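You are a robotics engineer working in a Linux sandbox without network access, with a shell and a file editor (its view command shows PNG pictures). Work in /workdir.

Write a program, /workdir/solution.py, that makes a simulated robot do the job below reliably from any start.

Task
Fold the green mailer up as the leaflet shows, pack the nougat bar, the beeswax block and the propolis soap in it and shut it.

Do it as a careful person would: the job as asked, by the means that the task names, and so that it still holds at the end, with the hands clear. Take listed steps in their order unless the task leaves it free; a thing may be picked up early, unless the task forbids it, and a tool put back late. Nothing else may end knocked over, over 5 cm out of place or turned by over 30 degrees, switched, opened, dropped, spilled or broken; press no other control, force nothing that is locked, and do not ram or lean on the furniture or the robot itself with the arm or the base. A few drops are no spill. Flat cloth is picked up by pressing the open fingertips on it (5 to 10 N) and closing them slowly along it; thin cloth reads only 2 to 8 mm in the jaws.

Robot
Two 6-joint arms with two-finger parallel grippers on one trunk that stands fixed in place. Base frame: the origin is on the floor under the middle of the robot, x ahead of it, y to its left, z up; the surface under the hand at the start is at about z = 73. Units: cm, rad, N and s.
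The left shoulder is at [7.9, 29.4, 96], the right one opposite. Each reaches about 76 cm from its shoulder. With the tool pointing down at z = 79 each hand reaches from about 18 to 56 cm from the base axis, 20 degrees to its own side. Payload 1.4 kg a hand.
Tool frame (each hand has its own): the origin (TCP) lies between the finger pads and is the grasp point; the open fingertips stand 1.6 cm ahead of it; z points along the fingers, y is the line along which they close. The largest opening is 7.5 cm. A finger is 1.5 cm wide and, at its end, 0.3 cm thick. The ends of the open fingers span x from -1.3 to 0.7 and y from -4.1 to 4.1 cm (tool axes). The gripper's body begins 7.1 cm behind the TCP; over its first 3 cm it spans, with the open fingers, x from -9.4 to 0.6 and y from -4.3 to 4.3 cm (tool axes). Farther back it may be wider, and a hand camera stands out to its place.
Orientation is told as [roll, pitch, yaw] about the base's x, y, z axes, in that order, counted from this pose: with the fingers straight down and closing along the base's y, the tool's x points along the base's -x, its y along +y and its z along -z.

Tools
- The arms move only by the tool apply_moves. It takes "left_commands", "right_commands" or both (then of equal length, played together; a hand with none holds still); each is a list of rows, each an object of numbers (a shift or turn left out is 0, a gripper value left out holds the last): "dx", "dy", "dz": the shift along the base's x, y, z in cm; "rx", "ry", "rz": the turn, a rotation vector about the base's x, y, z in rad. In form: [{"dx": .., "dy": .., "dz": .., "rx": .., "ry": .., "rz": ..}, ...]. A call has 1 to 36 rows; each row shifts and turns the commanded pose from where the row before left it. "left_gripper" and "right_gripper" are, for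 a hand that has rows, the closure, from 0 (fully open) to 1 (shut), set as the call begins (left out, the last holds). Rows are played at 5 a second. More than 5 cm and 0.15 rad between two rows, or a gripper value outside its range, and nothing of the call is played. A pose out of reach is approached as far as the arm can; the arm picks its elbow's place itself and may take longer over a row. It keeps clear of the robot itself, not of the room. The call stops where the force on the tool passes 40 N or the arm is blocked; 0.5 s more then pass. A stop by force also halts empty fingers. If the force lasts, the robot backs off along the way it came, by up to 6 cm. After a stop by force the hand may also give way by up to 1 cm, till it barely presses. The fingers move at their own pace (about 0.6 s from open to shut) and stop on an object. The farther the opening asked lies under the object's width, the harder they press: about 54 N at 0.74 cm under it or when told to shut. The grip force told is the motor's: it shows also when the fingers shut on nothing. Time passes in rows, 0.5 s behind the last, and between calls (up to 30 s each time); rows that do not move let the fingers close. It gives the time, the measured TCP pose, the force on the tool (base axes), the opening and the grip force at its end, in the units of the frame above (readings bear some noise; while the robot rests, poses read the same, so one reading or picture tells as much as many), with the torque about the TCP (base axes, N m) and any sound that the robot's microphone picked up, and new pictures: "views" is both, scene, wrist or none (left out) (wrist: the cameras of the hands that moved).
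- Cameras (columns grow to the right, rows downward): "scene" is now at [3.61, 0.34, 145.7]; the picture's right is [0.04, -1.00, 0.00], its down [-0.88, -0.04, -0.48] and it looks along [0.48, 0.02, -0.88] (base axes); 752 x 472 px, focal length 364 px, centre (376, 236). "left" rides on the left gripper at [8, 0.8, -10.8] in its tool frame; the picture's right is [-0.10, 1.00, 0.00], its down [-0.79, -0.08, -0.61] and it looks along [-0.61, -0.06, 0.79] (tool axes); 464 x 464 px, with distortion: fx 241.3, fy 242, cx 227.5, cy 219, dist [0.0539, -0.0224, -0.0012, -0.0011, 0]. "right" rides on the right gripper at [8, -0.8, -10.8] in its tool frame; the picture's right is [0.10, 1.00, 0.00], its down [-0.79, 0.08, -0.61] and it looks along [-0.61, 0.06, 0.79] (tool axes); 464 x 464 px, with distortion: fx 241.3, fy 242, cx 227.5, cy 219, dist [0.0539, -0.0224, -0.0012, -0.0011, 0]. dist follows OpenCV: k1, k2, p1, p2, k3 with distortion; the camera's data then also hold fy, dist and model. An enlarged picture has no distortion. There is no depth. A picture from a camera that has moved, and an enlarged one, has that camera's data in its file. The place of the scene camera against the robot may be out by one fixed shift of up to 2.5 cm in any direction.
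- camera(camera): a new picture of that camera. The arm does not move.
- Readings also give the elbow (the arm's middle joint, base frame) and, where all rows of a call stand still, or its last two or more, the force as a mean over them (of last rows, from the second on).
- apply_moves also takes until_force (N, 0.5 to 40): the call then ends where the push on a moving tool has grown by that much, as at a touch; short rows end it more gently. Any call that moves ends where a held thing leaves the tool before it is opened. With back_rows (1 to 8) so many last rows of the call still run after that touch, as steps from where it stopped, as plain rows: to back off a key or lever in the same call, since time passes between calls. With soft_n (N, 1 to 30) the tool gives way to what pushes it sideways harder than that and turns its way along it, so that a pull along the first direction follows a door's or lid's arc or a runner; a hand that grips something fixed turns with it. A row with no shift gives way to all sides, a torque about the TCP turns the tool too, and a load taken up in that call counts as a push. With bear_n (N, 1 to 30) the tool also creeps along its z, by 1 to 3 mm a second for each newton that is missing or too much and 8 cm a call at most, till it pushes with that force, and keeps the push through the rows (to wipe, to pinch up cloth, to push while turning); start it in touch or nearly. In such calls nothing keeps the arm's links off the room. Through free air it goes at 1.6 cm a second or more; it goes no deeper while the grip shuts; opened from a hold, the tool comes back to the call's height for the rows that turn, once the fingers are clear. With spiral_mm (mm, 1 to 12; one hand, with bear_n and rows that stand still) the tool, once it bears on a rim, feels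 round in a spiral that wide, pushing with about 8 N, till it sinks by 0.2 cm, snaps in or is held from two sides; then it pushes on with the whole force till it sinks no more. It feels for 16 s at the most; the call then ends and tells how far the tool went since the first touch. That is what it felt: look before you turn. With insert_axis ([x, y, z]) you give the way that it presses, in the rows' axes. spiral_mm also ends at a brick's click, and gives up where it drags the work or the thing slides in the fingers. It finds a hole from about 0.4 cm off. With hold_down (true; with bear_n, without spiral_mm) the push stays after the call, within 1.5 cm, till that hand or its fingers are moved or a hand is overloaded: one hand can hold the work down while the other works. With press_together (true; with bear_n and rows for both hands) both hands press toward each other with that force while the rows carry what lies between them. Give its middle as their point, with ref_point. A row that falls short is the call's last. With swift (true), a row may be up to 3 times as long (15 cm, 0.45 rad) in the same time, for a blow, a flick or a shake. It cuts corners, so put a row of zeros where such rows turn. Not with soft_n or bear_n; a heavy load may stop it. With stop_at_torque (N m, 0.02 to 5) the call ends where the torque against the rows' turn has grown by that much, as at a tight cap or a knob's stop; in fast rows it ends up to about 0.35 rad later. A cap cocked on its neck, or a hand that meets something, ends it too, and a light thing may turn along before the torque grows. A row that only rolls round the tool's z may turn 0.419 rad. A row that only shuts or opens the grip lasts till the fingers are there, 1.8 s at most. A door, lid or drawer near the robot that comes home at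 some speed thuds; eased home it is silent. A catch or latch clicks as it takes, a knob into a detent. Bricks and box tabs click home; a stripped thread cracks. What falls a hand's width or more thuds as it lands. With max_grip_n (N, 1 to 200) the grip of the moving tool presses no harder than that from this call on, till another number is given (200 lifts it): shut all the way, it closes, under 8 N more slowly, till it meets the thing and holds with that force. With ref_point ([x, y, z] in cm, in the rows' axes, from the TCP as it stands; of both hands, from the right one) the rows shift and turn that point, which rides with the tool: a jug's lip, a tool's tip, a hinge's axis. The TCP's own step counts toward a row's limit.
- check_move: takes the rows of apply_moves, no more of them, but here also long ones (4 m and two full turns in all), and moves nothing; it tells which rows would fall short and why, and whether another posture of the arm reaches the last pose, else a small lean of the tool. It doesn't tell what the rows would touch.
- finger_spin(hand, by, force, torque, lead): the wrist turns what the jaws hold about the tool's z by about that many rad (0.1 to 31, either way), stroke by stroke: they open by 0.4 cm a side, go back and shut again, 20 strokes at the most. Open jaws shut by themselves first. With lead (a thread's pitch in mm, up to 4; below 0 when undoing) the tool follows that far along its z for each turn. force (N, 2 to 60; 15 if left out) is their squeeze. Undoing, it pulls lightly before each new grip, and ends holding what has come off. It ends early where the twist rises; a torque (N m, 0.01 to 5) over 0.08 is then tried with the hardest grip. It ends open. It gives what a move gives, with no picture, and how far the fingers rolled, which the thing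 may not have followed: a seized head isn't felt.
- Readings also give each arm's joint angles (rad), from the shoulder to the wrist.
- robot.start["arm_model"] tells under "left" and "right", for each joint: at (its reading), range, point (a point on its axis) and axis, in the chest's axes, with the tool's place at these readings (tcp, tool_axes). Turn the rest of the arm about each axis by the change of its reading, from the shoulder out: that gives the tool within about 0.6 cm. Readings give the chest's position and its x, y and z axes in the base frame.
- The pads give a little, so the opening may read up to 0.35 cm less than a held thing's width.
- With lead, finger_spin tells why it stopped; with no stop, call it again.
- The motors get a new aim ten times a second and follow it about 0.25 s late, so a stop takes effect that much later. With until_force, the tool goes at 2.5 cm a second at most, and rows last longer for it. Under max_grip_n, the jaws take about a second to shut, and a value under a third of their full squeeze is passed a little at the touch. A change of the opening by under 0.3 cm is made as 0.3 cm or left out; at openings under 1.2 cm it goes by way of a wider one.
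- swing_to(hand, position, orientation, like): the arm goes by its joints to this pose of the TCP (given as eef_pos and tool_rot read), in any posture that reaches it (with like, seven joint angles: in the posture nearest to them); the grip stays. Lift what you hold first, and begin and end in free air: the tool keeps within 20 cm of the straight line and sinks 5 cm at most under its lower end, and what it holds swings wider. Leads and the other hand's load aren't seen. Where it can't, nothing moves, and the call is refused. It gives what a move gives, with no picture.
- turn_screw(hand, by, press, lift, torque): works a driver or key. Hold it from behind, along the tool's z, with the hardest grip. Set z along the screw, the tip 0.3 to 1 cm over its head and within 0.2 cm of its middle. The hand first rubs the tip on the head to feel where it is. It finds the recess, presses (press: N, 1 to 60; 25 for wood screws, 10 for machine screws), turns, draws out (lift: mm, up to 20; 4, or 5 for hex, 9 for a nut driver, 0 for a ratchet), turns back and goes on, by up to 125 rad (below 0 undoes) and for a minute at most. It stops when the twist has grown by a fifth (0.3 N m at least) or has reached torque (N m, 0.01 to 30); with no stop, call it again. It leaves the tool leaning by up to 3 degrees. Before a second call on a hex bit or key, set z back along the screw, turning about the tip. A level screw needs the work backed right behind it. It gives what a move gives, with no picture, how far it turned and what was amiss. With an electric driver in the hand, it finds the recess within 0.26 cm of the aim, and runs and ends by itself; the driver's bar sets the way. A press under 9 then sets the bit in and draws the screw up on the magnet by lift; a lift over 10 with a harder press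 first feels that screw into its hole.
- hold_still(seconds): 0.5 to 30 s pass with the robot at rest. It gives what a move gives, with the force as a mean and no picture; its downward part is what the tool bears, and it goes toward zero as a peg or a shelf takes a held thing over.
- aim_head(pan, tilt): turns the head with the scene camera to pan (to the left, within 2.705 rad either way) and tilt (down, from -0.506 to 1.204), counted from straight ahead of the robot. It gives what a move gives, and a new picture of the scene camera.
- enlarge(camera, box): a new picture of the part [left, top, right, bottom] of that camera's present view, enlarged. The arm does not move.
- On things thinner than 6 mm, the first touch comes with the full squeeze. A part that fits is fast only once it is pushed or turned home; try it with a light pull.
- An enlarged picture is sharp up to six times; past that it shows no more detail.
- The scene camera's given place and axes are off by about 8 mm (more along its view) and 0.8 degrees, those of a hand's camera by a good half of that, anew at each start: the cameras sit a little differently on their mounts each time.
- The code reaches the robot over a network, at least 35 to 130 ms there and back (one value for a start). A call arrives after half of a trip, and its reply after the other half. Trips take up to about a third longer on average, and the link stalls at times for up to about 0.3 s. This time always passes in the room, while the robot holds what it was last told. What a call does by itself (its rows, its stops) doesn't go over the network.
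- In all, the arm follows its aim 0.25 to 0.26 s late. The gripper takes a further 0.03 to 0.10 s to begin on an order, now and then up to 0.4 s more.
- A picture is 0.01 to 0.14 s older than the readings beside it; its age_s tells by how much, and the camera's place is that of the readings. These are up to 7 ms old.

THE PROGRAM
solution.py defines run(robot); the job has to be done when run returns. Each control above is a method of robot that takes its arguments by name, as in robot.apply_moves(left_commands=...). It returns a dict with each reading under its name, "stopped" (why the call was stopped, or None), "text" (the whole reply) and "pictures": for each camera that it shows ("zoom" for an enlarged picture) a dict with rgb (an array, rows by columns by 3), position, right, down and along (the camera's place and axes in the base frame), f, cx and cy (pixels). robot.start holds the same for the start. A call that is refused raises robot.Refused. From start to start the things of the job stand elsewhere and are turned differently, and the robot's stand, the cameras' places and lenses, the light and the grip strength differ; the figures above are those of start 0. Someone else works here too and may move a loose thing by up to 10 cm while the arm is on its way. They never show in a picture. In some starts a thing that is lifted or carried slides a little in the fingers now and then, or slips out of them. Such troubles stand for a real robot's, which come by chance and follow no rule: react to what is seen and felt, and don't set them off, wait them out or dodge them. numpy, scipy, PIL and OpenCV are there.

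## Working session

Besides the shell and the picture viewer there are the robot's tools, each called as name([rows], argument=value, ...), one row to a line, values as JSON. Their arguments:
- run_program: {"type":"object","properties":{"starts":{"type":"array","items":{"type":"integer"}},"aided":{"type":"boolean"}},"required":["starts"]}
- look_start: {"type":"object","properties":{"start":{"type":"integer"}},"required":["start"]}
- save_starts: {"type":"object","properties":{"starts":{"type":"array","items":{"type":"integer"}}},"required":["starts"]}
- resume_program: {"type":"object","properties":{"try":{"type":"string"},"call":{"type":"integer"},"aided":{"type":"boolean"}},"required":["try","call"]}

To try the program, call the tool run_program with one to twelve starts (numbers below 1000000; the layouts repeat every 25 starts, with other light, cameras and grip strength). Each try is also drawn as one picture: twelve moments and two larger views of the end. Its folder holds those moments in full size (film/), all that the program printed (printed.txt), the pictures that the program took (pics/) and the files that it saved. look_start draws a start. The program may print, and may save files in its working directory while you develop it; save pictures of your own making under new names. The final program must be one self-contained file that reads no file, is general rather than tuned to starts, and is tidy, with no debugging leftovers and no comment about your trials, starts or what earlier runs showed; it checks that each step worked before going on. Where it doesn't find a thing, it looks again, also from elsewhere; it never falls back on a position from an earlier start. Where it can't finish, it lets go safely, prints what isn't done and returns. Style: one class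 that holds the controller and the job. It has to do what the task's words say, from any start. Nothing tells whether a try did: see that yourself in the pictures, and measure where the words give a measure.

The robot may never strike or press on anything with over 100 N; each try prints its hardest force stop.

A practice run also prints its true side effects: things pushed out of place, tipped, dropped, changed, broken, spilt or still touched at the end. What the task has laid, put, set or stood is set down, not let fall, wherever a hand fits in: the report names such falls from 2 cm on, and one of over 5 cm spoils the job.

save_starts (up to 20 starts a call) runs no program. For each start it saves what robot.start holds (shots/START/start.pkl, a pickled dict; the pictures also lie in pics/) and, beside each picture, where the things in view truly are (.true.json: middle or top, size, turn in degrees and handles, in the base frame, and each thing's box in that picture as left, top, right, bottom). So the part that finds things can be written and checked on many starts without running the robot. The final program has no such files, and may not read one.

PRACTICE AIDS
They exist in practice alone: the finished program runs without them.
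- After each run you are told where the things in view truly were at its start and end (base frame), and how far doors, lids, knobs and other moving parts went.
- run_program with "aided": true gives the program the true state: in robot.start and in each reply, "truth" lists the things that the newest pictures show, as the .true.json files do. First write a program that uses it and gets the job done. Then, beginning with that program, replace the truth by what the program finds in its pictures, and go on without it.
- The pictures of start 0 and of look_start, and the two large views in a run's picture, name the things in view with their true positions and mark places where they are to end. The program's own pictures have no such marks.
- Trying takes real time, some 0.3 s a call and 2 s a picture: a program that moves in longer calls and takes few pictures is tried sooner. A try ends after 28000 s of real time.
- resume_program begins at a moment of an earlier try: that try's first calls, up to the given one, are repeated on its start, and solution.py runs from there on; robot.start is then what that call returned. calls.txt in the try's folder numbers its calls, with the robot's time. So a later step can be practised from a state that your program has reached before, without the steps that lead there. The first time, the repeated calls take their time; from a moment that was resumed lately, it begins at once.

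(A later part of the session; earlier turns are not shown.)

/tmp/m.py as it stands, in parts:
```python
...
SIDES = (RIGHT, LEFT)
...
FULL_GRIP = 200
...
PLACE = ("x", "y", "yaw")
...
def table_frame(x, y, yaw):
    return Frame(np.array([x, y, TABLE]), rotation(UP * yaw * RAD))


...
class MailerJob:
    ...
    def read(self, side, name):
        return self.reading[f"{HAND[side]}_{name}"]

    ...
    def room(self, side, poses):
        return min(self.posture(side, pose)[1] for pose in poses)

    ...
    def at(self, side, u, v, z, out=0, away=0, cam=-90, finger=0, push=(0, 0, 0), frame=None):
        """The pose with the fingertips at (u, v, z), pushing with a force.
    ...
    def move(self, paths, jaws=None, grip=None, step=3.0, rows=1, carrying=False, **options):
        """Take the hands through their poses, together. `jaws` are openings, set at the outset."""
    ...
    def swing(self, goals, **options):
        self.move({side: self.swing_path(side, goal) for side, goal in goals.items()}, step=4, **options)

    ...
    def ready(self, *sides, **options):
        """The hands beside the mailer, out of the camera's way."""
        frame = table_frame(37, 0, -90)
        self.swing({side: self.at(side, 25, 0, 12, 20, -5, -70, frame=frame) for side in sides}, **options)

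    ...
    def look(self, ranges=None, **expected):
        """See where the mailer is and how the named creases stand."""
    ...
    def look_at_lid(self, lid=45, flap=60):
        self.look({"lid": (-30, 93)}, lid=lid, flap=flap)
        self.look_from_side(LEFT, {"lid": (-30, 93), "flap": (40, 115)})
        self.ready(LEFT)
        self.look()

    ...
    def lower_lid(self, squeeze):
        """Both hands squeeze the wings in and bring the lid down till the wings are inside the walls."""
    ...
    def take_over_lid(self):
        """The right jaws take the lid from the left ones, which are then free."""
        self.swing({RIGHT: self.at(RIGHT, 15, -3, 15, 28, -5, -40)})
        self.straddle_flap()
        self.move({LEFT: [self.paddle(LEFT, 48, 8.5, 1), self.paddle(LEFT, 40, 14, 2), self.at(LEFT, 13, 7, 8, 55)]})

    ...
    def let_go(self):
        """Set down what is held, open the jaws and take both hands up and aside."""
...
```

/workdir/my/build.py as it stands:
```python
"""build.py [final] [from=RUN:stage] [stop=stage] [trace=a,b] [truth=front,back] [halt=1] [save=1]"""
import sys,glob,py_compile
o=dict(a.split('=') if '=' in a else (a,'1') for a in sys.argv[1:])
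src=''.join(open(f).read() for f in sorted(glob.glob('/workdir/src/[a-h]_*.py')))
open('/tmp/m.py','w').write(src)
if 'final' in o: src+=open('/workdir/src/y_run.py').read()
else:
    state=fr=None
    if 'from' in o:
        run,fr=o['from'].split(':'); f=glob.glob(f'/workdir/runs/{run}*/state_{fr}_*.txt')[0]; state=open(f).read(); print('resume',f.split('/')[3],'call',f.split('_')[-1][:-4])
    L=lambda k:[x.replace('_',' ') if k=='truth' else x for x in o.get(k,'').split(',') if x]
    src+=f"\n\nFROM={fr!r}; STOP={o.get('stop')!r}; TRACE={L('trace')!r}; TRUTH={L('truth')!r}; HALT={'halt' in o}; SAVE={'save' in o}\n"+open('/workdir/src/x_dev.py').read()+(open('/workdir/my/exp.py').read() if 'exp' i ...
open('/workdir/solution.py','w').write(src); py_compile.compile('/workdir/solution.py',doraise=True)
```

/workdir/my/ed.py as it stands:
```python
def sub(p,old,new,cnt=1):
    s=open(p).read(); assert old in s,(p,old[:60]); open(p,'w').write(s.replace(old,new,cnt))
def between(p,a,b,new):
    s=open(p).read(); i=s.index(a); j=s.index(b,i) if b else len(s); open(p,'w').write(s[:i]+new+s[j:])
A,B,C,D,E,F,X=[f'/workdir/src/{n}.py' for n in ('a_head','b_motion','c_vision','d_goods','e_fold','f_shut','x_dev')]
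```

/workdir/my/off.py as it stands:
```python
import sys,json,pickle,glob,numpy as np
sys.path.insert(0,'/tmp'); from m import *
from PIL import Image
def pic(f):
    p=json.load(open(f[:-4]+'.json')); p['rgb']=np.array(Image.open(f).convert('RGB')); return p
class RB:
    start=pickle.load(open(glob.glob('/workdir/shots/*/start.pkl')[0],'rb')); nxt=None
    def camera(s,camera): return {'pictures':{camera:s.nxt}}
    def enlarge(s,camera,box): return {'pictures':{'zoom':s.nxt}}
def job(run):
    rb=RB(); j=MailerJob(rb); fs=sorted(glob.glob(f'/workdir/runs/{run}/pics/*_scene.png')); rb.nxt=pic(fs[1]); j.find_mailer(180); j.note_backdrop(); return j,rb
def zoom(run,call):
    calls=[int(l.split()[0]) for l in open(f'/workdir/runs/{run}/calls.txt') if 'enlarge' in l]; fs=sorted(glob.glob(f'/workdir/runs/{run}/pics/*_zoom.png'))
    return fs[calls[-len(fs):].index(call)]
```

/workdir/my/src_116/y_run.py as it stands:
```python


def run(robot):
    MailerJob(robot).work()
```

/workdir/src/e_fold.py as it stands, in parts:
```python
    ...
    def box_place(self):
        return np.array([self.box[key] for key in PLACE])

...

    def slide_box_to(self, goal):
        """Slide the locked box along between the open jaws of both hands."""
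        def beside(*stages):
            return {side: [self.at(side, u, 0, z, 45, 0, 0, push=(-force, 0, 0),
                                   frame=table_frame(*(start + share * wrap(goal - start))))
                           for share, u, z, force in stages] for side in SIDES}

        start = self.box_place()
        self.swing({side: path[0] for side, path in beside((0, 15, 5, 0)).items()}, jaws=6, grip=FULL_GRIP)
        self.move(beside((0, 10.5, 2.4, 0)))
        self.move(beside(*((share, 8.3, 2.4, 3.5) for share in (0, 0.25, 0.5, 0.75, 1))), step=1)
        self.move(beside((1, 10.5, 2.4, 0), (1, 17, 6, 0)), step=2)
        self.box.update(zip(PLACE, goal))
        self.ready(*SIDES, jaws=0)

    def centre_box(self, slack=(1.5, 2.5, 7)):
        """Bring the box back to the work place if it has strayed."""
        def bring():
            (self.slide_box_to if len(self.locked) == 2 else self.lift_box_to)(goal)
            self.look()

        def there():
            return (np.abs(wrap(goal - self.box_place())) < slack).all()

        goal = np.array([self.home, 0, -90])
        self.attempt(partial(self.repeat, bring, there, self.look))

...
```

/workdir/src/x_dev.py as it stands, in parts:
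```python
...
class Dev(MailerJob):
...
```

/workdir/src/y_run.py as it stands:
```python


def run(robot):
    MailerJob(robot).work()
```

```bash
cd /workdir && cut -c1-190 runs/158_start107/log.txt | head -40
```

```text
== pack_goods call 331 t 0
  332 slide_box_to:1283 r[14.9,-0.1,5.0] e[-0.1,-0.1,0.0] F[0,-3,1] w6.0 l[14.9,0.0,5.3] e[-0.1,0.0,0.3] F[0,-3,1] w6.0
  333 slide_box_to:1284 r[10.3,-0.1,2.6] e[-0.2,-0.1,0.2] F[0,0,3] w6.0 l[10.2,0.0,2.7] e[-0.2,0.0,0.2] F[0,0,2] w6.0
  334 slide_box_to:1285 r[8.8,-2.5,2.1] e[0.3,-0.2,-0.3] F[5,5,-2] w6.0 l[8.3,-2.7,2.1] e[0.2,-0.2,-0.2] F[6,3,-1] w6.0
  335 slide_box_to:1286 r[17.0,-2.2,6.0] e[-0.2,-0.0,0.0] F[0,2,-4] w6.0 l[16.5,-2.6,6.0] e[-0.4,-0.0,-0.0] F[-1,1,-3] w6.0
  336 slide_box_to:1288 r[25.0,-4.5,12.0] e[-0.2,-0.1,-0.0] F[0,3,-1] w0.0 l[24.4,-4.9,12.1] e[-0.4,0.1,0.1] F[1,3,0] w0.0
 L337 bring:1294 [41.7,0.0,-90.1] 0.98 d[0.4,-0.4,-1.1]
  338 slide_box_to:1283 r[14.9,-0.2,5.1] e[-0.1,-0.2,0.1] F[1,0,1] w6.0 l[14.7,0.1,5.2] e[-0.3,0.1,0.2] F[0,-1,2] w6.0
  339 slide_box_to:1284 r[10.1,-0.2,2.6] e[-0.4,-0.2,0.2] F[0,-1,2] w6.0 l[10.1,-0.0,2.7] e[-0.4,-0.0,0.3] F[0,-3,1] w6.0
  340 slide_box_to:1285 r[8.7,-2.6,2.1] e[0.3,-0.2,-0.3] F[5,3,-2] w6.0 l[8.5,-2.4,2.3] e[0.2,-0.0,-0.1] F[5,2,-1] w6.0
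  341 slide_box_to:1286 r[17.0,-2.6,6.0] e[-0.1,-0.2,0.0] F[-1,0,-2] w6.0 l[16.6,-2.4,6.1] e[-0.3,0.1,0.1] F[0,4,-2] w6.0
  342 slide_box_to:1288 r[24.8,-4.8,12.1] e[-0.3,-0.2,0.1] F[0,-4,-1] w0.0 l[24.5,-4.6,12.1] e[-0.5,0.1,0.1] F[-2,-4,-1] w0.0
 L343 bring:1294 [41.7,0.0,-90.3] 0.98 d[0.4,-0.4,-1.3]
  344 slide_box_to:1283 r[14.9,-0.1,5.1] e[-0.1,-0.1,0.1] F[0,-4,1] w6.0 l[14.7,-0.1,5.2] e[-0.3,-0.1,0.2] F[0,-2,1] w6.0
  345 slide_box_to:1284 r[10.1,-0.2,2.6] e[-0.4,-0.2,0.2] F[1,-2,2] w6.0 l[10.1,-0.0,2.7] e[-0.4,-0.0,0.3] F[0,-3,1] w6.0
  346 slide_box_to:1285 r[8.7,-2.6,2.1] e[0.3,-0.2,-0.3] F[5,1,1] w6.0 l[8.5,-2.6,2.3] e[0.2,-0.1,-0.1] F[5,3,-1] w6.0
  347 slide_box_to:1286 r[16.9,-2.6,5.9] e[-0.1,-0.3,-0.1] F[1,0,-3] w6.0 l[16.7,-2.5,6.1] e[-0.2,0.0,0.1] F[0,0,-3] w6.0
  348 slide_box_to:1288 r[24.8,-4.6,12.0] e[-0.2,-0.1,-0.0] F[0,4,0] w0.0 l[24.5,-4.7,12.3] e[-0.5,0.1,0.3] F[-1,1,0] w0.0
 L349 bring:1294 [41.8,-0.0,-90.5] 0.98 d[0.5,-0.4,-0.5]
 G350 locate_good:886 nou None  [50.1,41.1,73.8] 
 G352 locate_good:889 nou [51.2,40.9,13.0]  d[1.1,-0.2,1.0] 
 G355 approach:952 nou [51.1,40.7,11.0]  d[1.0,-0.4,-1.0] 
 L369 pack:1599 [41.8,0.2,-92.6] 0.99 d[0.4,-0.4,-0.6]
 G370 in_box:1557 nou [45.1,-0.2,89.0]  d[0.6,-0.4,1.0] 
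  371 slide_box_to:1283 r[14.9,-0.1,5.1] e[-0.1,-0.1,0.1] F[1,-3,0] w6.0 l[14.8,-0.1,5.2] e[-0.2,-0.1,0.2] F[-1,-4,1] w6.0
  372 slide_box_to:1284 r[10.4,-0.1,2.7] e[-0.1,-0.1,0.3] F[0,-2,0] w6.0 l[10.1,-0.1,2.7] e[-0.4,-0.1,0.3] F[0,0,1] w6.0
  373 slide_box_to:1285 r[9.0,-2.2,2.2] e[0.3,-0.1,-0.2] F[4,2,0] w6.0 l[8.2,-3.1,2.3] e[0.2,-0.2,-0.1] F[5,2,-1] w6.0
  374 slide_box_to:1286 r[17.2,-1.9,6.0] e[-0.1,-0.2,0.0] F[-1,2,-2] w6.0 l[16.3,-3.1,6.1] e[-0.3,0.1,0.1] F[0,4,-2] w6.0
  375 slide_box_to:1288 r[25.2,-3.9,12.0] e[-0.2,-0.3,0.0] F[-1,-3,0] w0.0 l[24.1,-5.8,12.2] e[-0.5,0.1,0.2] F[0,4,0] w0.0
 L376 bring:1294 [41.8,0.0,-90.5] 0.98 d[0.4,-0.4,-0.5]
  377 slide_box_to:1283 r[14.9,-0.1,5.0] e[-0.1,-0.1,-0.0] F[1,-1,1] w6.0 l[14.6,-0.0,5.2] e[-0.4,-0.0,0.2] F[1,1,0] w6.0
  378 slide_box_to:1284 r[10.3,-0.3,2.4] e[-0.2,-0.2,0.0] F[1,-1,2] w6.0 l[10.0,-0.1,2.6] e[-0.5,-0.1,0.2] F[1,0,0] w6.0
  379 slide_box_to:1285 r[8.7,-2.6,2.1] e[0.3,-0.2,-0.3] F[4,4,-1] w6.0 l[8.4,-2.7,2.2] e[0.2,-0.2,-0.1] F[6,2,0] w6.0
  380 slide_box_to:1286 r[17.0,-2.5,5.9] e[-0.1,-0.2,-0.1] F[0,-1,0] w6.0 l[16.6,-2.6,6.1] e[-0.3,-0.0,0.1] F[0,1,-2] w6.0
  381 slide_box_to:1288 r[24.8,-4.7,12.0] e[-0.2,-0.2,-0.0] F[-1,0,-1] w0.0 l[24.4,-5.0,12.1] e[-0.5,-0.0,0.1] F[0,0,-2] w0.0
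 L382 bring:1294 [41.8,0.0,-90.7] 0.98 d[0.4,-0.4,-0.7]
  383 slide_box_to:1283 r[14.9,-0.3,5.0] e[-0.1,-0.3,-0.0] F[0,-2,2] w6.0 l[14.8,-0.1,5.1] e[-0.2,-0.1,0.1] F[-1,-3,0] w6.0
  384 slide_box_to:1284 r[10.2,-0.3,2.5] e[-0.2,-0.3,0.1] F[0,-1,3] w6.0 l[10.0,-0.1,2.8] e[-0.5,-0.1,0.4] F[0,-3,2] w6.0
  385 slide_box_to:1285 r[8.7,-2.8,2.1] e[0.3,-0.4,-0.2] F[5,3,-1] w6.0 l[8.4,-2.8,2.3] e[0.1,-0.2,-0.1] F[5,4,-2] w6.0
  386 slide_box_to:1286 r[16.9,-2.5,6.0] e[-0.2,-0.2,0.0] F[0,3,-2] w6.0 l[16.5,-2.6,6.1] e[-0.4,0.1,0.2] F[0,0,-2] w6.0
```

```bash
cd /workdir && grep -n "LET GO" -B7 runs/158_start107/log.txt | grep -v slide_box | cut -c1-170; python - <<'E'
import os; os.chdir('/workdir'); exec(open('my/ed.py').read())
s=open(E).read(); a=s.index('    def slide_box_to'); b=s.index('    def centre_box')
s=s[:a]+'''    def push_box_to(self, goal):
        """Push the half-shut box with both hands, by its sides or else by its front or back wall."""
        def both(place, *spots):
            return {side: [self.at(side, *spot, 60, frame=table_frame(*place)) for spot in spots] for side in SIDES}

        start = self.box_place()
        ahead, aside, _ = goal - start
        if abs(aside) > max(abs(ahead), 1):
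            v, clear, touch, end = 0, (10.5, 0, 2), (8.6, 0, 2), (start[0], goal[1], start[2])
        else:
            v = -7 * np.sign(ahead)
            clear, touch, end = (6, v, 2), (6, 5.1 * np.sign(v), 2), (goal[0], start[1], goal[2])
        self.swing({side: path[0] for side, path in both(start, (15, v, 6)).items()}, jaws=0, grip=FULL_GRIP)
        self.move(both(start, (12, v, 3), clear))
        self.move(both(end, touch), step=0.6)
        self.move(both(end, clear, (12, v, 3), (17, v, 7)))
        self.box.update(zip(PLACE, end))
        self.ready(*SIDES)

'''+s[b:]
s=s.replace("(self.slide_box_to if len(self.locked) == 2 else self.lift_box_to)(goal)","(self.push_box_to if self.box[\"lid\"] > 20 else self.lift_box_to)(goal)")
open(E,'w').write(s)
E
python my/build.py >/dev/null; python - <<'E'
exec(open('/workdir/my/off.py').read())
j=MailerJob(RB())
for x in (35,39,44):
    j.frame=table_frame(x,0,-90)
    print(x,[round(j.room(1,[j.at(1,*s,60)])) for v in (-7,0,7) for s in ((15,v,6),(6,v,2))])
E
cat my/exp.py; sed -n 247,265p src/e_fold.py
```

```text
68- L421 bring:1294 [41.8,-0.1,-90.0] 0.98 d[0.4,-0.4,-1.0]
69- G422 locate_good:886 pro [39.6,-36.8,12.0]  d[-0.2,-0.5,-4.0] 
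70- G425 approach:952 pro [39.1,-37.2,15.0]  d[0.3,0.7,0.0] 
71: LET GO 427 Failure('the propolis soap is not squarely in the jaws')
35 [28, 32, 28, 31, 28, 30]
39 [28, 31, 28, 30, 28, 30]
44 [28, 30, 28, 30, 28, 29]
_an=MailerJob.anchor
def anchor(s,d):
    p=s.read_pose(d); t=s.robot.t; _an(s,d); P_('  anchor',s.robot.n,who(),HAND[d],r_(s.read_pose(d).place-p.place,2),round(s.robot.t-t,1),s.reading['stopped'])
Dev.anchor=anchor
            return (np.abs(wrap(goal - self.box_place())) < slack).all()

        goal = np.array([self.home, 0, -90])
        self.attempt(partial(self.repeat, bring, there, self.look))

    # ---------------------------------------------------- ears and side walls

    @staticmethod
    def on_front_wall(angle, radius=1.6):
        """The waypoint of a hand that holds the front wall from above."""
        return 3.6 + (radius - 1.6) * 0.62, -HALF_DEPTH - radius * cos(angle), 0.08 + radius * sin(angle), 32, angle - 90, 0

    def take_front_wall(self, side):
        angle = self.box["front"]
        self.swing({side: self.at(side, *self.on_front_wall(angle, 11))}, jaws=3, grip=FULL_GRIP)
        self.go(side, self.on_front_wall(angle, 6), self.on_front_wall(angle))
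        self.set_jaws(side, 0, rows=4)
        self.go(side, self.on_front_wall(HELD_WALL), rows=2)
        self.check_place(1.5, front=HELD_WALL)
```

```bash
cd /workdir && cat > my/exp.py <<'E'
_sl=MailerJob.shut_lid
def shut_lid(s):
    s.lower_lid(7.1); s.take_over_lid(); MailerJob.let_go(s); s.look_at_lid()
    for g in ((42.5,0,-84),(39.3,3.5,-90),(36.5,3.5,-90)):
        s.push_box_to(np.array(g,float)); s.look()
    _sl(s)
Dev.shut_lid=shut_lid
E
python my/build.py from=158_start107:shut_lid exp
```

```text
resume 158_start107 call 513
```

resume_program(try="158_start107", call=513, aided=true)

```text
start 107: the program ran to its end; ended at 872 s after 44 calls; force stops 1, the hardest at 47 N; side effects: none; picture: runs/159_start107/film.png
truly, at the start (base frame, cm): green mailer middle [55.6, 11.7, 73.1], turned 114.0 degrees; nougat bar middle [50.1, 41.1, 73.8], turned 12.0 degrees; green mailer inside top [55.2, 11.6, 73.3], turned 114.0 degrees; beeswax block middle [39.9, 31.5, 73.8], turned 146.0 degrees; propolis soap middle [44.3, -8.9, 73.9], turned -162.0 degrees; green mailer tuck flap middle [36.8, 3.5, 73.1], turned to -0.0 degrees (shut 90.0, open 0.0); green mailer lid middle [42.8, 6.1, 73.1], turned to -0.0 degrees (shut 90.0, open 0.0); green mailer left lid wing middle [46.3, -2.0, 73.1], turned to 0.0 degrees (shut 90.0, open 0.0); green mailer right lid wing middle [39.2, 14.3, 73.1], turned to 0.0 degrees (shut 90.0, open 0.0); green mailer back wall middle [49.1, 8.9, 73.1], turned to -0.0 degrees (shut 90.0, open 0.0); green mailer right back ear middle [45.3, 18.1, 73.1], turned to 0.0 degrees (shut 90.0, open 0.0); green mailer right inner wall middle [49.1, 26.5, 73.1], turned to 0.0 degrees (shut 90.0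, open 0.0); green mailer left back ear middle [53.3, -0.2, 73.1], turned to 0.0 degrees (shut 90.0, open 0.0); green mailer right wall top middle [50.2, 24.1, 73.1], turned to -0.0 degrees (shut 90.0, open 0.0); green mailer right outer wall middle [51.3, 21.6, 73.1], turned to -0.0 degrees (shut 90.0, open 0.0); green mailer left outer wall middle [59.9, 1.9, 73.1], turned to -0.0 degrees (shut 90.0, open 0.0)
truly, at the end (base frame, cm): green mailer middle [45.6, -0.5, 73.1], turned -74.0 degrees; nougat bar middle [48.6, 0.5, 74.1], turned -74.0 degrees; green mailer inside top [46.0, -0.4, 73.3], turned -74.0 degrees; beeswax block middle [43.7, 2.5, 74.1], turned 106.0 degrees; propolis soap middle [45.1, -3.3, 74.2], turned -74.0 degrees; green mailer left lid wing middle [44.7, 7.5, 81.5], turned to 65.3 degrees (shut 90.0, open 0.0); green mailer right lid wing middle [48.9, -7.6, 81.4], turned to 68.8 degrees (shut 90.0, open 0.0); green mailer right wall top middle [47.8, -8.2, 77.9], turned to 91.0 degrees (shut 90.0, open 0.0); green mailer left wall top middle [43.4, 7.2, 77.9], turned to 92.3 degrees (shut 90.0, open 0.0); green mailer right outer wall middle [47.9, -8.5, 75.6], turned to 89.4 degrees (shut 90.0, open 0.0); green mailer left outer wall middle [43.3, 7.6, 75.6], turned to 89.4 degrees (shut 90.0, open 0.0); green mailer right inner wall middle [47.7, -7.8, 75.6], turned to 88.2 degrees (shut 90.0, open 0.0); green mailer left front ear middle [40.8, 6.5, 75.4], turned to 89.3 degrees (shut 90.0, open 0.0); green mailer left inner wall middle [43.5, 6.9, 75.6], turned to 86.8 degrees (shut 90.0, open 0.0); green mailer tuck flap middle [44.5, -0.8, 86.6], turned to 51.9 degrees (shut 90.0, open 0.0); green mailer front wall middle [41.1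, -1.7, 75.5], turned to 89.7 degrees (shut 90.0, open 0.0)
truly, parts that move: green mailer tuck flap turns from 90 (shut) to 0 (open) degrees: -0 at the start, -16.1 to 105.6 on the way, 51.9 at the end; green mailer lid turns from 90 (shut) to 0 (open) degrees: -0 at the start, -23.3 to 49.5 on the way, 24.3 at the end; green mailer left lid wing turns from 90 (shut) to 0 (open) degrees: 0 at the start, -1.2 to 122.3 on the way, 65.3 at the end; green mailer right lid wing turns from 90 (shut) to 0 (open) degrees: 0 at the start, -4 to 134.7 on the way, 68.8 at the end; green mailer back wall turns from 90 (shut) to 0 (open) degrees: -0 at the start, -0 to 91.6 on the way, 90.5 at the end; green mailer right back ear turns from 90 (shut) to 0 (open) degrees: 0 at the start, 0 to 0 on the way, 0 at the end; green mailer right inner wall turns from 90 (shut) to 0 (open) degrees: 0 at the start, 0 to 88.2 on the way, 88.2 at the end; green mailer left back ear turns from 90 (shut) to 0 (open) degrees: 0 at the start, 0 to 0 on the way, 0 at the end
stopped: a move was stopped (stopped in row 22 (right hand): the force on the tool passed its limit at 47 N (the readings are from after the stop); the commanded pose is now the measured one); not done: shut the mailer
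```

```bash
cd /workdir && cut -c1-170 runs/159_start107/log.txt | head -40
```

```text
== shut_lid call 513 t 0
 L515 lower_lid:1719 [40.8,0.2,-91.8] 0.98 d[0.3,-0.4,-0.8]
  side 0.96 d[0.7,0.1,-1.8] L=45/44
 L522 lower_lid:1726 [40.5,-0.3,-91.7] 0.95 d[0.4,-0.4,-1.7]
  DESYNC 531 let_go:1854 right [0.58,0.64]
  DESYNC 533 let_go:1854 left [0.97,0.43]
 L534 look_at_lid:1692 [39.4,-0.3,-93.4] 0.95 d[0.3,-0.3,-1.4] L=26 T(60/52) Lw(92/65) Rw(85/76)
  side 0.96 d[0.3,-0.3,-1.4] L=27/26 T=54/52 Lw(92/65) Rw(85/76)
  DESYNC 537 look_at_lid:1694 left [1.02,0.3]
 L538 look_at_lid:1695 [39.4,-0.3,-93.5] 0.96 d[0.3,-0.3,-1.5] Lw(92/65) Rw(85/76)
  DESYNC 543 push_box_to:1292 right [0.68,0.84]
  DESYNC 543 push_box_to:1292 left [1.01,0.24]
 L544 shut_lid:2036 [46.0,-1.0,-74.7] 0.95 d[0.4,-0.5,-0.7] Lw(92/65) Rw(85/69)
  STOP 546 push_box_to:1288 stopped in row 22 (right hand): the force on the tool passed its limit at 47 N (the readings are from after the stop); the commanded pose is n
 LET GO 548 Failure('a move was stopped (stopped in row 22 (right hand): the force on the tool passed its limit at 47 N (the readings are from after the stop); the comman
  STOP 553 withdraw:1842 None ['row 27 (row 27: joint 4 at its end (1 is at the shoulder); short by 2.5 cm and 0.017 rad)']
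  DESYNC 556 let_go:1854 right [1.04,3.98]
END 556 871.5 1
F=90 T=52 Lfe=89 Lo=89 Lt=92 Li=87 Lw=65 Ro=89 Rt=91 Ri=88 Rw=69
```

```bash
cd /workdir && python - <<'E'
import os; os.chdir('/workdir'); exec(open('my/ed.py').read())
s=open(E).read(); a=s.index('    def push_box_to'); b=s.index('    def centre_box')
s=s[:a]+'''    def push_box_to(self, goal):
        """Push the half-shut box with both hands, by its sides or else by its front or back wall."""
        def both(place, *spots):
            return {side: [self.at(side, *spot, 45, 18 * end, 0, frame=table_frame(*place)) for spot in spots]
                    for side in SIDES}

        start = self.box_place()
        ahead, aside, _ = goal - start
        end = 0 if abs(aside) > max(abs(ahead), 1) else -np.sign(ahead)
        clear, touch = ((7.2, 7 * end, 2), (7.2, 5.1 * end, 2)) if end else ((10.5, 0, 2), (8.6, 0, 2))
        goal = np.where([end, not end, end], goal, start)
        self.swing({side: path[0] for side, path in both(start, (15, 7 * end, 7)).items()}, jaws=0, grip=FULL_GRIP)
        self.move(both(start, (11, 7 * end, 3), clear))
        self.move(both(goal, touch), step=0.6)
        self.move(both(goal, clear, (11, 7 * end, 3), (17, 7 * end, 8)))
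        self.box.update(zip(PLACE, goal))
        self.ready(*SIDES)

'''+s[b:]
open(E,'w').write(s)
E
python my/build.py from=158_start107:shut_lid exp; python - <<'E'
exec(open('/workdir/my/off.py').read())
j=MailerJob(RB())
for x in (35,39,44):
    j.frame=table_frame(x,0,-90)
    print(x,[round(j.room(1,[j.at(1,*s,45,18*e,0)])) for e in (-1,0,1) for s in ((15,7*e,7),(7.2,7*e,2))])
E
```

```text
resume 158_start107 call 513
35 [11, 14, 42, 44, 29, 42]
39 [20, 22, 41, 47, 21, 37]
44 [31, 33, 39, 46, 5, 19]
```

resume_program(try="158_start107", call=513, aided=true)

```text
start 107: the program ran to its end; ended at 960 s after 100 calls; force stops 0; side effects: none; picture: runs/160_start107/film.png
truly, at the start (base frame, cm): green mailer middle [55.6, 11.7, 73.1], turned 114.0 degrees; nougat bar middle [50.1, 41.1, 73.8], turned 12.0 degrees; green mailer inside top [55.2, 11.6, 73.3], turned 114.0 degrees; beeswax block middle [39.9, 31.5, 73.8], turned 146.0 degrees; propolis soap middle [44.3, -8.9, 73.9], turned -162.0 degrees; green mailer tuck flap middle [36.8, 3.5, 73.1], turned to -0.0 degrees (shut 90.0, open 0.0); green mailer lid middle [42.8, 6.1, 73.1], turned to -0.0 degrees (shut 90.0, open 0.0); green mailer left lid wing middle [46.3, -2.0, 73.1], turned to 0.0 degrees (shut 90.0, open 0.0); green mailer right lid wing middle [39.2, 14.3, 73.1], turned to 0.0 degrees (shut 90.0, open 0.0); green mailer back wall middle [49.1, 8.9, 73.1], turned to -0.0 degrees (shut 90.0, open 0.0); green mailer right back ear middle [45.3, 18.1, 73.1], turned to 0.0 degrees (shut 90.0, open 0.0); green mailer right inner wall middle [49.1, 26.5, 73.1], turned to 0.0 degrees (shut 90.0, open 0.0); green mailer left back ear middle [53.3,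 -0.2, 73.1], turned to 0.0 degrees (shut 90.0, open 0.0); green mailer right wall top middle [50.2, 24.1, 73.1], turned to -0.0 degrees (shut 90.0, open 0.0); green mailer right outer wall middle [51.3, 21.6, 73.1], turned to -0.0 degrees (shut 90.0, open 0.0); green mailer left outer wall middle [59.9, 1.9, 73.1], turned to -0.0 degrees (shut 90.0, open 0.0)
truly, at the end (base frame, cm): green mailer middle [37.9, -0.2, 73.1], turned -94.0 degrees; green mailer right wall top middle [37.3, -8.2, 77.9], turned to 92.4 degrees (shut 90.0, open 0.0); green mailer left wall top middle [38.5, 7.8, 77.9], turned to 92.8 degrees (shut 90.0, open 0.0); green mailer right outer wall middle [37.3, -8.5, 75.6], turned to 89.4 degrees (shut 90.0, open 0.0); green mailer left outer wall middle [38.5, 8.2, 75.6], turned to 89.4 degrees (shut 90.0, open 0.0); green mailer right inner wall middle [37.3, -7.8, 75.6], turned to 86.8 degrees (shut 90.0, open 0.0); green mailer right lid wing middle [37.4, -7.4, 76.1], turned to 88.6 degrees (shut 90.0, open 0.0); green mailer right front ear middle [34.6, -7.9, 75.4], turned to 89.3 degrees (shut 90.0, open 0.0); green mailer left front ear middle [35.8, 8.0, 75.4], turned to 89.3 degrees (shut 90.0, open 0.0); green mailer left inner wall middle [38.5, 7.5, 75.6], turned to 86.3 degrees (shut 90.0, open 0.0); green mailer left lid wing middle [38.5, 7.1, 76.1], turned to 88.5 degrees (shut 90.0, open 0.0); green mailer lid middle [38.0, -0.2, 77.8], turned to 90.8 degrees (shut 90.0, open 0.0); green mailer back wall middle [42.5, -0.5, 75.6], turned to 91.0 degrees (shut 90.0, open 0.0); green mailer tuck flap middle [33.5, 0.2, 75.6], turned to 88.6 degrees (shut 90.0, open 0.0); green mailer front wall middle [33.2, 0.2, 75.5],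 turned to 89.5 degrees (shut 90.0, open 0.0)
truly, parts that move: green mailer tuck flap turns from 90 (shut) to 0 (open) degrees: -0 at the start, -0 to 124.2 on the way, 88.6 at the end; green mailer lid turns from 90 (shut) to 0 (open) degrees: -0 at the start, -12 to 90.8 on the way, 90.8 at the end; green mailer left lid wing turns from 90 (shut) to 0 (open) degrees: 0 at the start, 0 to 100.3 on the way, 88.5 at the end; green mailer right lid wing turns from 90 (shut) to 0 (open) degrees: 0 at the start, 0 to 113.3 on the way, 88.6 at the end; green mailer back wall turns from 90 (shut) to 0 (open) degrees: -0 at the start, -0 to 91.6 on the way, 91 at the end; green mailer right back ear turns from 90 (shut) to 0 (open) degrees: 0 at the start, 0 to 0 on the way, 0 at the end; green mailer right inner wall turns from 90 (shut) to 0 (open) degrees: 0 at the start, 0 to 87.3 on the way, 86.8 at the end; green mailer left back ear turns from 90 (shut) to 0 (open) degrees: 0 at the start, 0 to 0 on the way, 0 at the end
```

```bash
cd /workdir && grep -v DESYNC runs/160_start107/log.txt | cut -c1-150 | sed -n 7,40p
```

```text
 L538 look_at_lid:1694 [39.3,-0.6,-92.7] 0.96 d[0.3,-0.4,-0.7] Lw(92/65) Rw(85/75)
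 L544 shut_lid:2035 [42.3,-0.6,-86.0] 0.98 d[0.4,-0.3,-1.0] Lw(92/65) Rw(85/74)
 L550 shut_lid:2035 [42.4,3.1,-86.5] 0.96 d[0.5,-0.4,-0.5] Lw(92/66) Rw(85/69)
 L556 shut_lid:2035 [36.8,3.3,-93.4] 0.94 d[0.5,-0.3,-1.4] Lw(92/65) Rw(85/69)
 L557 close:1809 [36.7,3.3,-93.2] 0.97 d[0.4,-0.3,-1.2] L=24/25 T=55/52 Lw=67/65 Rw=70/69
 L563 bring:1297 [36.8,-0.0,-94.9] 0.96 d[0.3,-0.3,-0.9]
 L569 bring:1297 [39.1,-0.2,-93.0] 0.97 d[0.3,-0.3,-1.0]
 L571 lower_lid:1718 [39.1,-0.2,-93.0] 0.97 d[0.3,-0.3,-1.0]
  side 0.95 d[0.5,-0.1,-1.0] L=47/46
 L578 lower_lid:1725 [38.9,-0.4,-93.5] 0.97 d[0.3,-0.3,-1.5]
 L598 look_at_lid:1691 [38.2,-0.5,-95.0] 0.98 d[0.3,-0.3,-1.0] L=30/84
  side 0.99 d[0.3,-0.3,-1.0] L=84/84 T=84
 L602 look_at_lid:1694 [38.2,-0.5,-95.1] 0.98 d[0.3,-0.3,-1.1] T(84/95)
 L608 look_at_lid:1691 [38.2,-0.4,-95.1] 0.98 d[0.3,-0.2,-1.1] L=30/91
  side 1.00 d[0.3,-0.2,-1.1] L=87/91 T=85
 L612 look_at_lid:1694 [38.2,-0.5,-95.1] 0.99 d[0.3,-0.3,-1.1]
END 612 960.2 0
B=91 L=91 Lfe=89 Lo=89 Lt=93 Li=86 Lw=88 Rfe=89 Ro=89 Rt=92 Ri=87 Rw=89
```

```bash
cd /workdir && echo > my/exp.py
sed -n 1,174p src/e_fold.py
```

```text
    # ------------------------------------------------- moving the flat blank

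    def box_place(self):
        return np.array([self.box[key] for key in PLACE])

    def sideways_place(self):
        """The place at which the front wall faces one hand and the lid the other."""
        return np.array([self.home, 0, self.box["yaw"] - wrap(self.box["yaw"], 180)])

    def drag_poses(self, side, track, away, cam):
        """A fingertip's way down onto the blank and along a track, led by the friction."""
        frames = [table_frame(x, y, -90) for x, y, _ in track]
        poses = [self.at(side, 0, 0, z, 20, away, cam, frame=frames[0]) for z in (5, 1.2)]
        for frame, heading in zip(frames, [np.zeros(3), *np.diff(track, axis=0)]):
            pull = frame.axes.T @ heading * [side, 1, 0] / max(np.linalg.norm(heading), 0.2)
            poses.append(self.at(side, 0, 0, 0.1, 20, away, cam, push=7 * (0.65 * pull - UP), frame=frame))
        return poses

    def drag_paths(self, start, end):
        """Paths on which two fingertips slide the blank from one place to the other, or None."""
        frames = [table_frame(*(start + (end - start) * share)) for share in np.linspace(0, 1, 9)]
        tracks = [np.array([self.point(*spot, frame) for frame in frames]) for spot in DRAG_SPOTS]
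        pairs = [pair for pair in permutations(tracks, 2) if (pair[1] - pair[0])[:, 1].min() > 12.5]

        def cost(pair):
            strain = sum(np.hypot(track[:, 0] - 40, (track[:, 1] + 12 * side) / 2).max() ** 2
                         for side, track in zip(SIDES, pair))
            return np.sqrt(strain) + 3000 / np.linalg.norm(pair[1][0] - pair[0][0]) ** 2

        for pair in sorted(pairs, key=cost)[:8]:
            paths = {}
            for side, track in zip(SIDES, pair):
                trailing = np.clip(1.5 * (track[-1, 0] - track[0, 0]) - 8, -18, 5)
                for away in (trailing, trailing - 10, trailing - 20):
                    poses = self.drag_poses(side, track, away, -45 if track[:, 0].min() < 33 else -80)
                    if self.room(side, [poses[0], poses[2], poses[-1]]) > 4:
                        paths[side] = poses
                        break
            if len(paths) == 2 and self.reachable(
                    {side: [*self.swing_path(side, poses[0]), *poses[2::2], shifted(poses[-1], [-1, 0, 1])]
                     for side, poses in paths.items()}):
                return paths
        return None

    def drag_blank(self):
        """One stroke toward the sideways place."""
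        start = self.box_place()
        way = self.sideways_place() - start
        way[2] /= max(1, np.ceil(abs(way[2]) / 48))
        paths = self.drag_paths(start, start + way) or self.drag_paths(start, start + way / 2)
        if paths is None:
            raise Failure("the blank is out of reach")
        self.swing({side: poses[0] for side, poses in paths.items()}, jaws=0, grip=FULL_GRIP)
        self.check_place(1.5)
        self.move({side: poses[1] for side, poses in paths.items()})
        self.move({side: poses[2] for side, poses in paths.items()}, step=0.6)
        self.touches += [(side, self.joints(side)) for side in SIDES]
        relief = dict.fromkeys(SIDES, 0.0)
        for part in (slice(3, 5), slice(5, 8), slice(8, None)):
            for side in SIDES:
                relief[side] = max(0, relief[side] + (self.read(side, "contact_force")[2] - 15) / 55)
            self.move({side: [shifted(pose, UP * relief[side]) for pose in paths[side][part]] for side in SIDES}, step=1.2)
        for _ in range(2):
            lags = {side: np.clip(poses[-1].place - self.true_pose(side).place, -1, 1) for side, poses in paths.items()}
            self.move({side: shifted(self.aim[side], lag * [1, 1, 0]) for side, lag in lags.items()}, step=0.8)
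        self.lift_off(*SIDES)
        self.ready(*SIDES)
        self.look_for_blank()

    def look_for_blank(self):
        self.find_mailer()
        self.look()

    def lies_sideways(self, slack=1.0):
        return (np.abs(self.sideways_place() - self.box_place()) < slack * np.array([1.8, 2, 6])).all()

    def lay_sideways(self, slack=1.0):
        self.repeat(self.drag_blank, lambda: self.lies_sideways(slack), self.look_for_blank, tries=8)
        self.front_side = RIGHT if abs(wrap(self.box["yaw"])) < 90 else LEFT
        self.update_frame()

    # ---------------------------------------------------- front and back wall

    def press_down(self, side, u, out, push):
        """Hold the card down with the closed fingertips."""
        self.go(side, (u, FOLD_LINE, 3.5, out), (u, FOLD_LINE, 1.2, out), jaws=0)
        self.go(side, (u, FOLD_LINE, 0.1, out, 0, -90, 0, (0, 0, -3)), step=0.7)
        self.go(side, (u, FOLD_LINE, 0.1, out, 0, -90, 0, push), step=1)

    def lift_off(self, *sides):
        """Take the load off the fingertips, then raise them."""
        rest = {side: self.true_pose(side) for side in sides}
        self.move({side: [shifted(pose, UP * z) for z in (0.3, 3.5)] for side, pose in rest.items()}, step=1.2)

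    @staticmethod
    def behind_wall(angle, radius, out, stiffness=0):
        """The waypoint of a fingertip that folds the wall on its side of the sideways blank."""
        force, bearing = stiffness * (0.47 * angle + 5) * RAD / radius, min(angle, 140)
        return (HALF_DEPTH + radius * cos(angle) + 0.15 * sin(angle), FOLD_LINE,
                0.08 + radius * sin(angle) - 0.15 * cos(angle), out, 0, -90, 0,
                (-force * sin(bearing), 0, force * cos(bearing)))

    def lift_front_edge(self, depth):
        """Push a finger pad against the front edge and raise it, so that the back crease keeps a bend."""
        side = self.front_side

        def pad(u, v, z, force=0.0, angle=0):
            return u, FOLD_LINE + v, z, 8.5, 0, -90, -1.5, (-force * cos(angle), 0, -force * sin(angle))

        def lifted(angle, force=7.5, radius=14.05):
            return pad(radius * cos(angle) - HALF_DEPTH, 0, radius * sin(angle), force, angle * 0.6)

        self.go(side, pad(10.3, 1, 3), pad(10.3, 1, 1.4), jaws=3)
        self.go(side, pad(10.3, 1, -depth), pad(9.4, -0.6, -depth, 2.5), pad(9.4, 0.4, -depth, 5),
                pad(9.4, 0, -depth, 7.5), step=0.6)
        self.go(side, pad(9.4, 0, 0.7, 7.5), rows=8)
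        self.go(side, lifted(10), step=0.6)
        self.go(side, lifted(20), lifted(32), lifted(44), step=1.2)
        u, _, z = self.tip(side)
        if np.hypot(u + 1.5 + HALF_DEPTH, z) < 13:
            self.go(side, pad(11, 0, 8))
            return False
        self.go(side, lifted(30), lifted(20, 5), lifted(18, 0, 16.5), step=1.5)
        return True

    def fold_front_wall(self):
        self.lay_sideways(slack=2)
        hand, holder = self.front_side, -self.front_side
        self.swing({holder: self.at(holder, 8, FOLD_LINE, 7, 20)}, jaws=0, grip=FULL_GRIP)
        self.press_down(holder, 7, 20, (-3, 0, -18))
        self.check_place(1.5)
        self.swing({hand: self.at(hand, 11, FOLD_LINE, 6, 8)})
        if not any(self.lift_front_edge(depth) for depth in (0.2, 0.4, 0.05)):
            raise Failure("the front edge does not come up")
        self.go(hand, (11, FOLD_LINE, 2, 55), (7.3, FOLD_LINE, 1, 55), jaws=0)
        self.lift_off(holder)
        self.press_down(holder, 0, 25, (-5, 0, -20))
        for angles in ((45, 70, 90), (110, 128), (142,), (152,)):
            self.go(hand, *(self.behind_wall(angle, 3.6, np.interp(angle, (45, 110), (55, 40)), 12)
                            for angle in angles), step=1)
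        self.go(hand, *(self.behind_wall(angle, radius, 40)
                        for angle, radius in ((130, 3.6), (100, 3.6), (70, 4), (55, 6), (60, 9))), step=1.5)
        self.ready(hand)
        self.look({"front": (0, 90), "back": (0, 30)}, front=70, back=14)
        self.lift_off(holder)
        self.go(holder, (12, FOLD_LINE, 9, 35), (25, FOLD_LINE, 9, 45))

    def fold_back_wall(self):
        hand, holder = -self.front_side, self.front_side
        if not self.lies_sideways(slack=2):
            self.carry_box(holder, (5.25, -1, 1.8, 18, 0, -90), self.sideways_place())
            self.ready(holder)
            self.look()
        self.swing({hand: self.at(hand, 26, FOLD_LINE, 9, 55), holder: self.at(holder, 6, FOLD_LINE, 10, 25)},
                   jaws=0, grip=FULL_GRIP)
        self.go(holder, (2, FOLD_LINE, 7, 25))
        self.press_down(holder, 0, 25, (-3, 0, -14))
        self.check_place(1.5, {"back": (0, 60)})
        self.go(hand, (25, FOLD_LINE, 2.6, 60), (17.5, FOLD_LINE, 2.4, 60))
        for arc in (((35, 12.5), (55, 12), (60, 8), (68, 4.2)), ((90, 3.7), (110, 3.7), (128, 3.7)),
                    ((142, 3.7),), ((152, 3.7),)):
            self.go(hand, *(self.behind_wall(angle, radius, np.interp(angle, (70, 110), (60, 48)), 16)
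                            for angle, radius in arc), step=1.5)
        self.go(hand, *(self.behind_wall(angle, radius, 50)
                        for angle, radius in ((130, 3.7), (100, 3.7), (70, 4), (45, 5), (25, 9))), step=1.5)
        self.go(hand, (20, FOLD_LINE, 6, 40), (28, FOLD_LINE, 12, 20))
        self.lift_off(holder)
        self.go(holder, (3, FOLD_LINE, 9, 25), (16, FOLD_LINE, 12, 20))
        self.look({"back": (0, 90), "lid": (-45, 10), "front": (40, 90)}, back=68, lid=-18)

    def look_at_ends(self):
        self.look({"front": (0, 90), "back": (0, 90), "lid": (-45, 10)})
```

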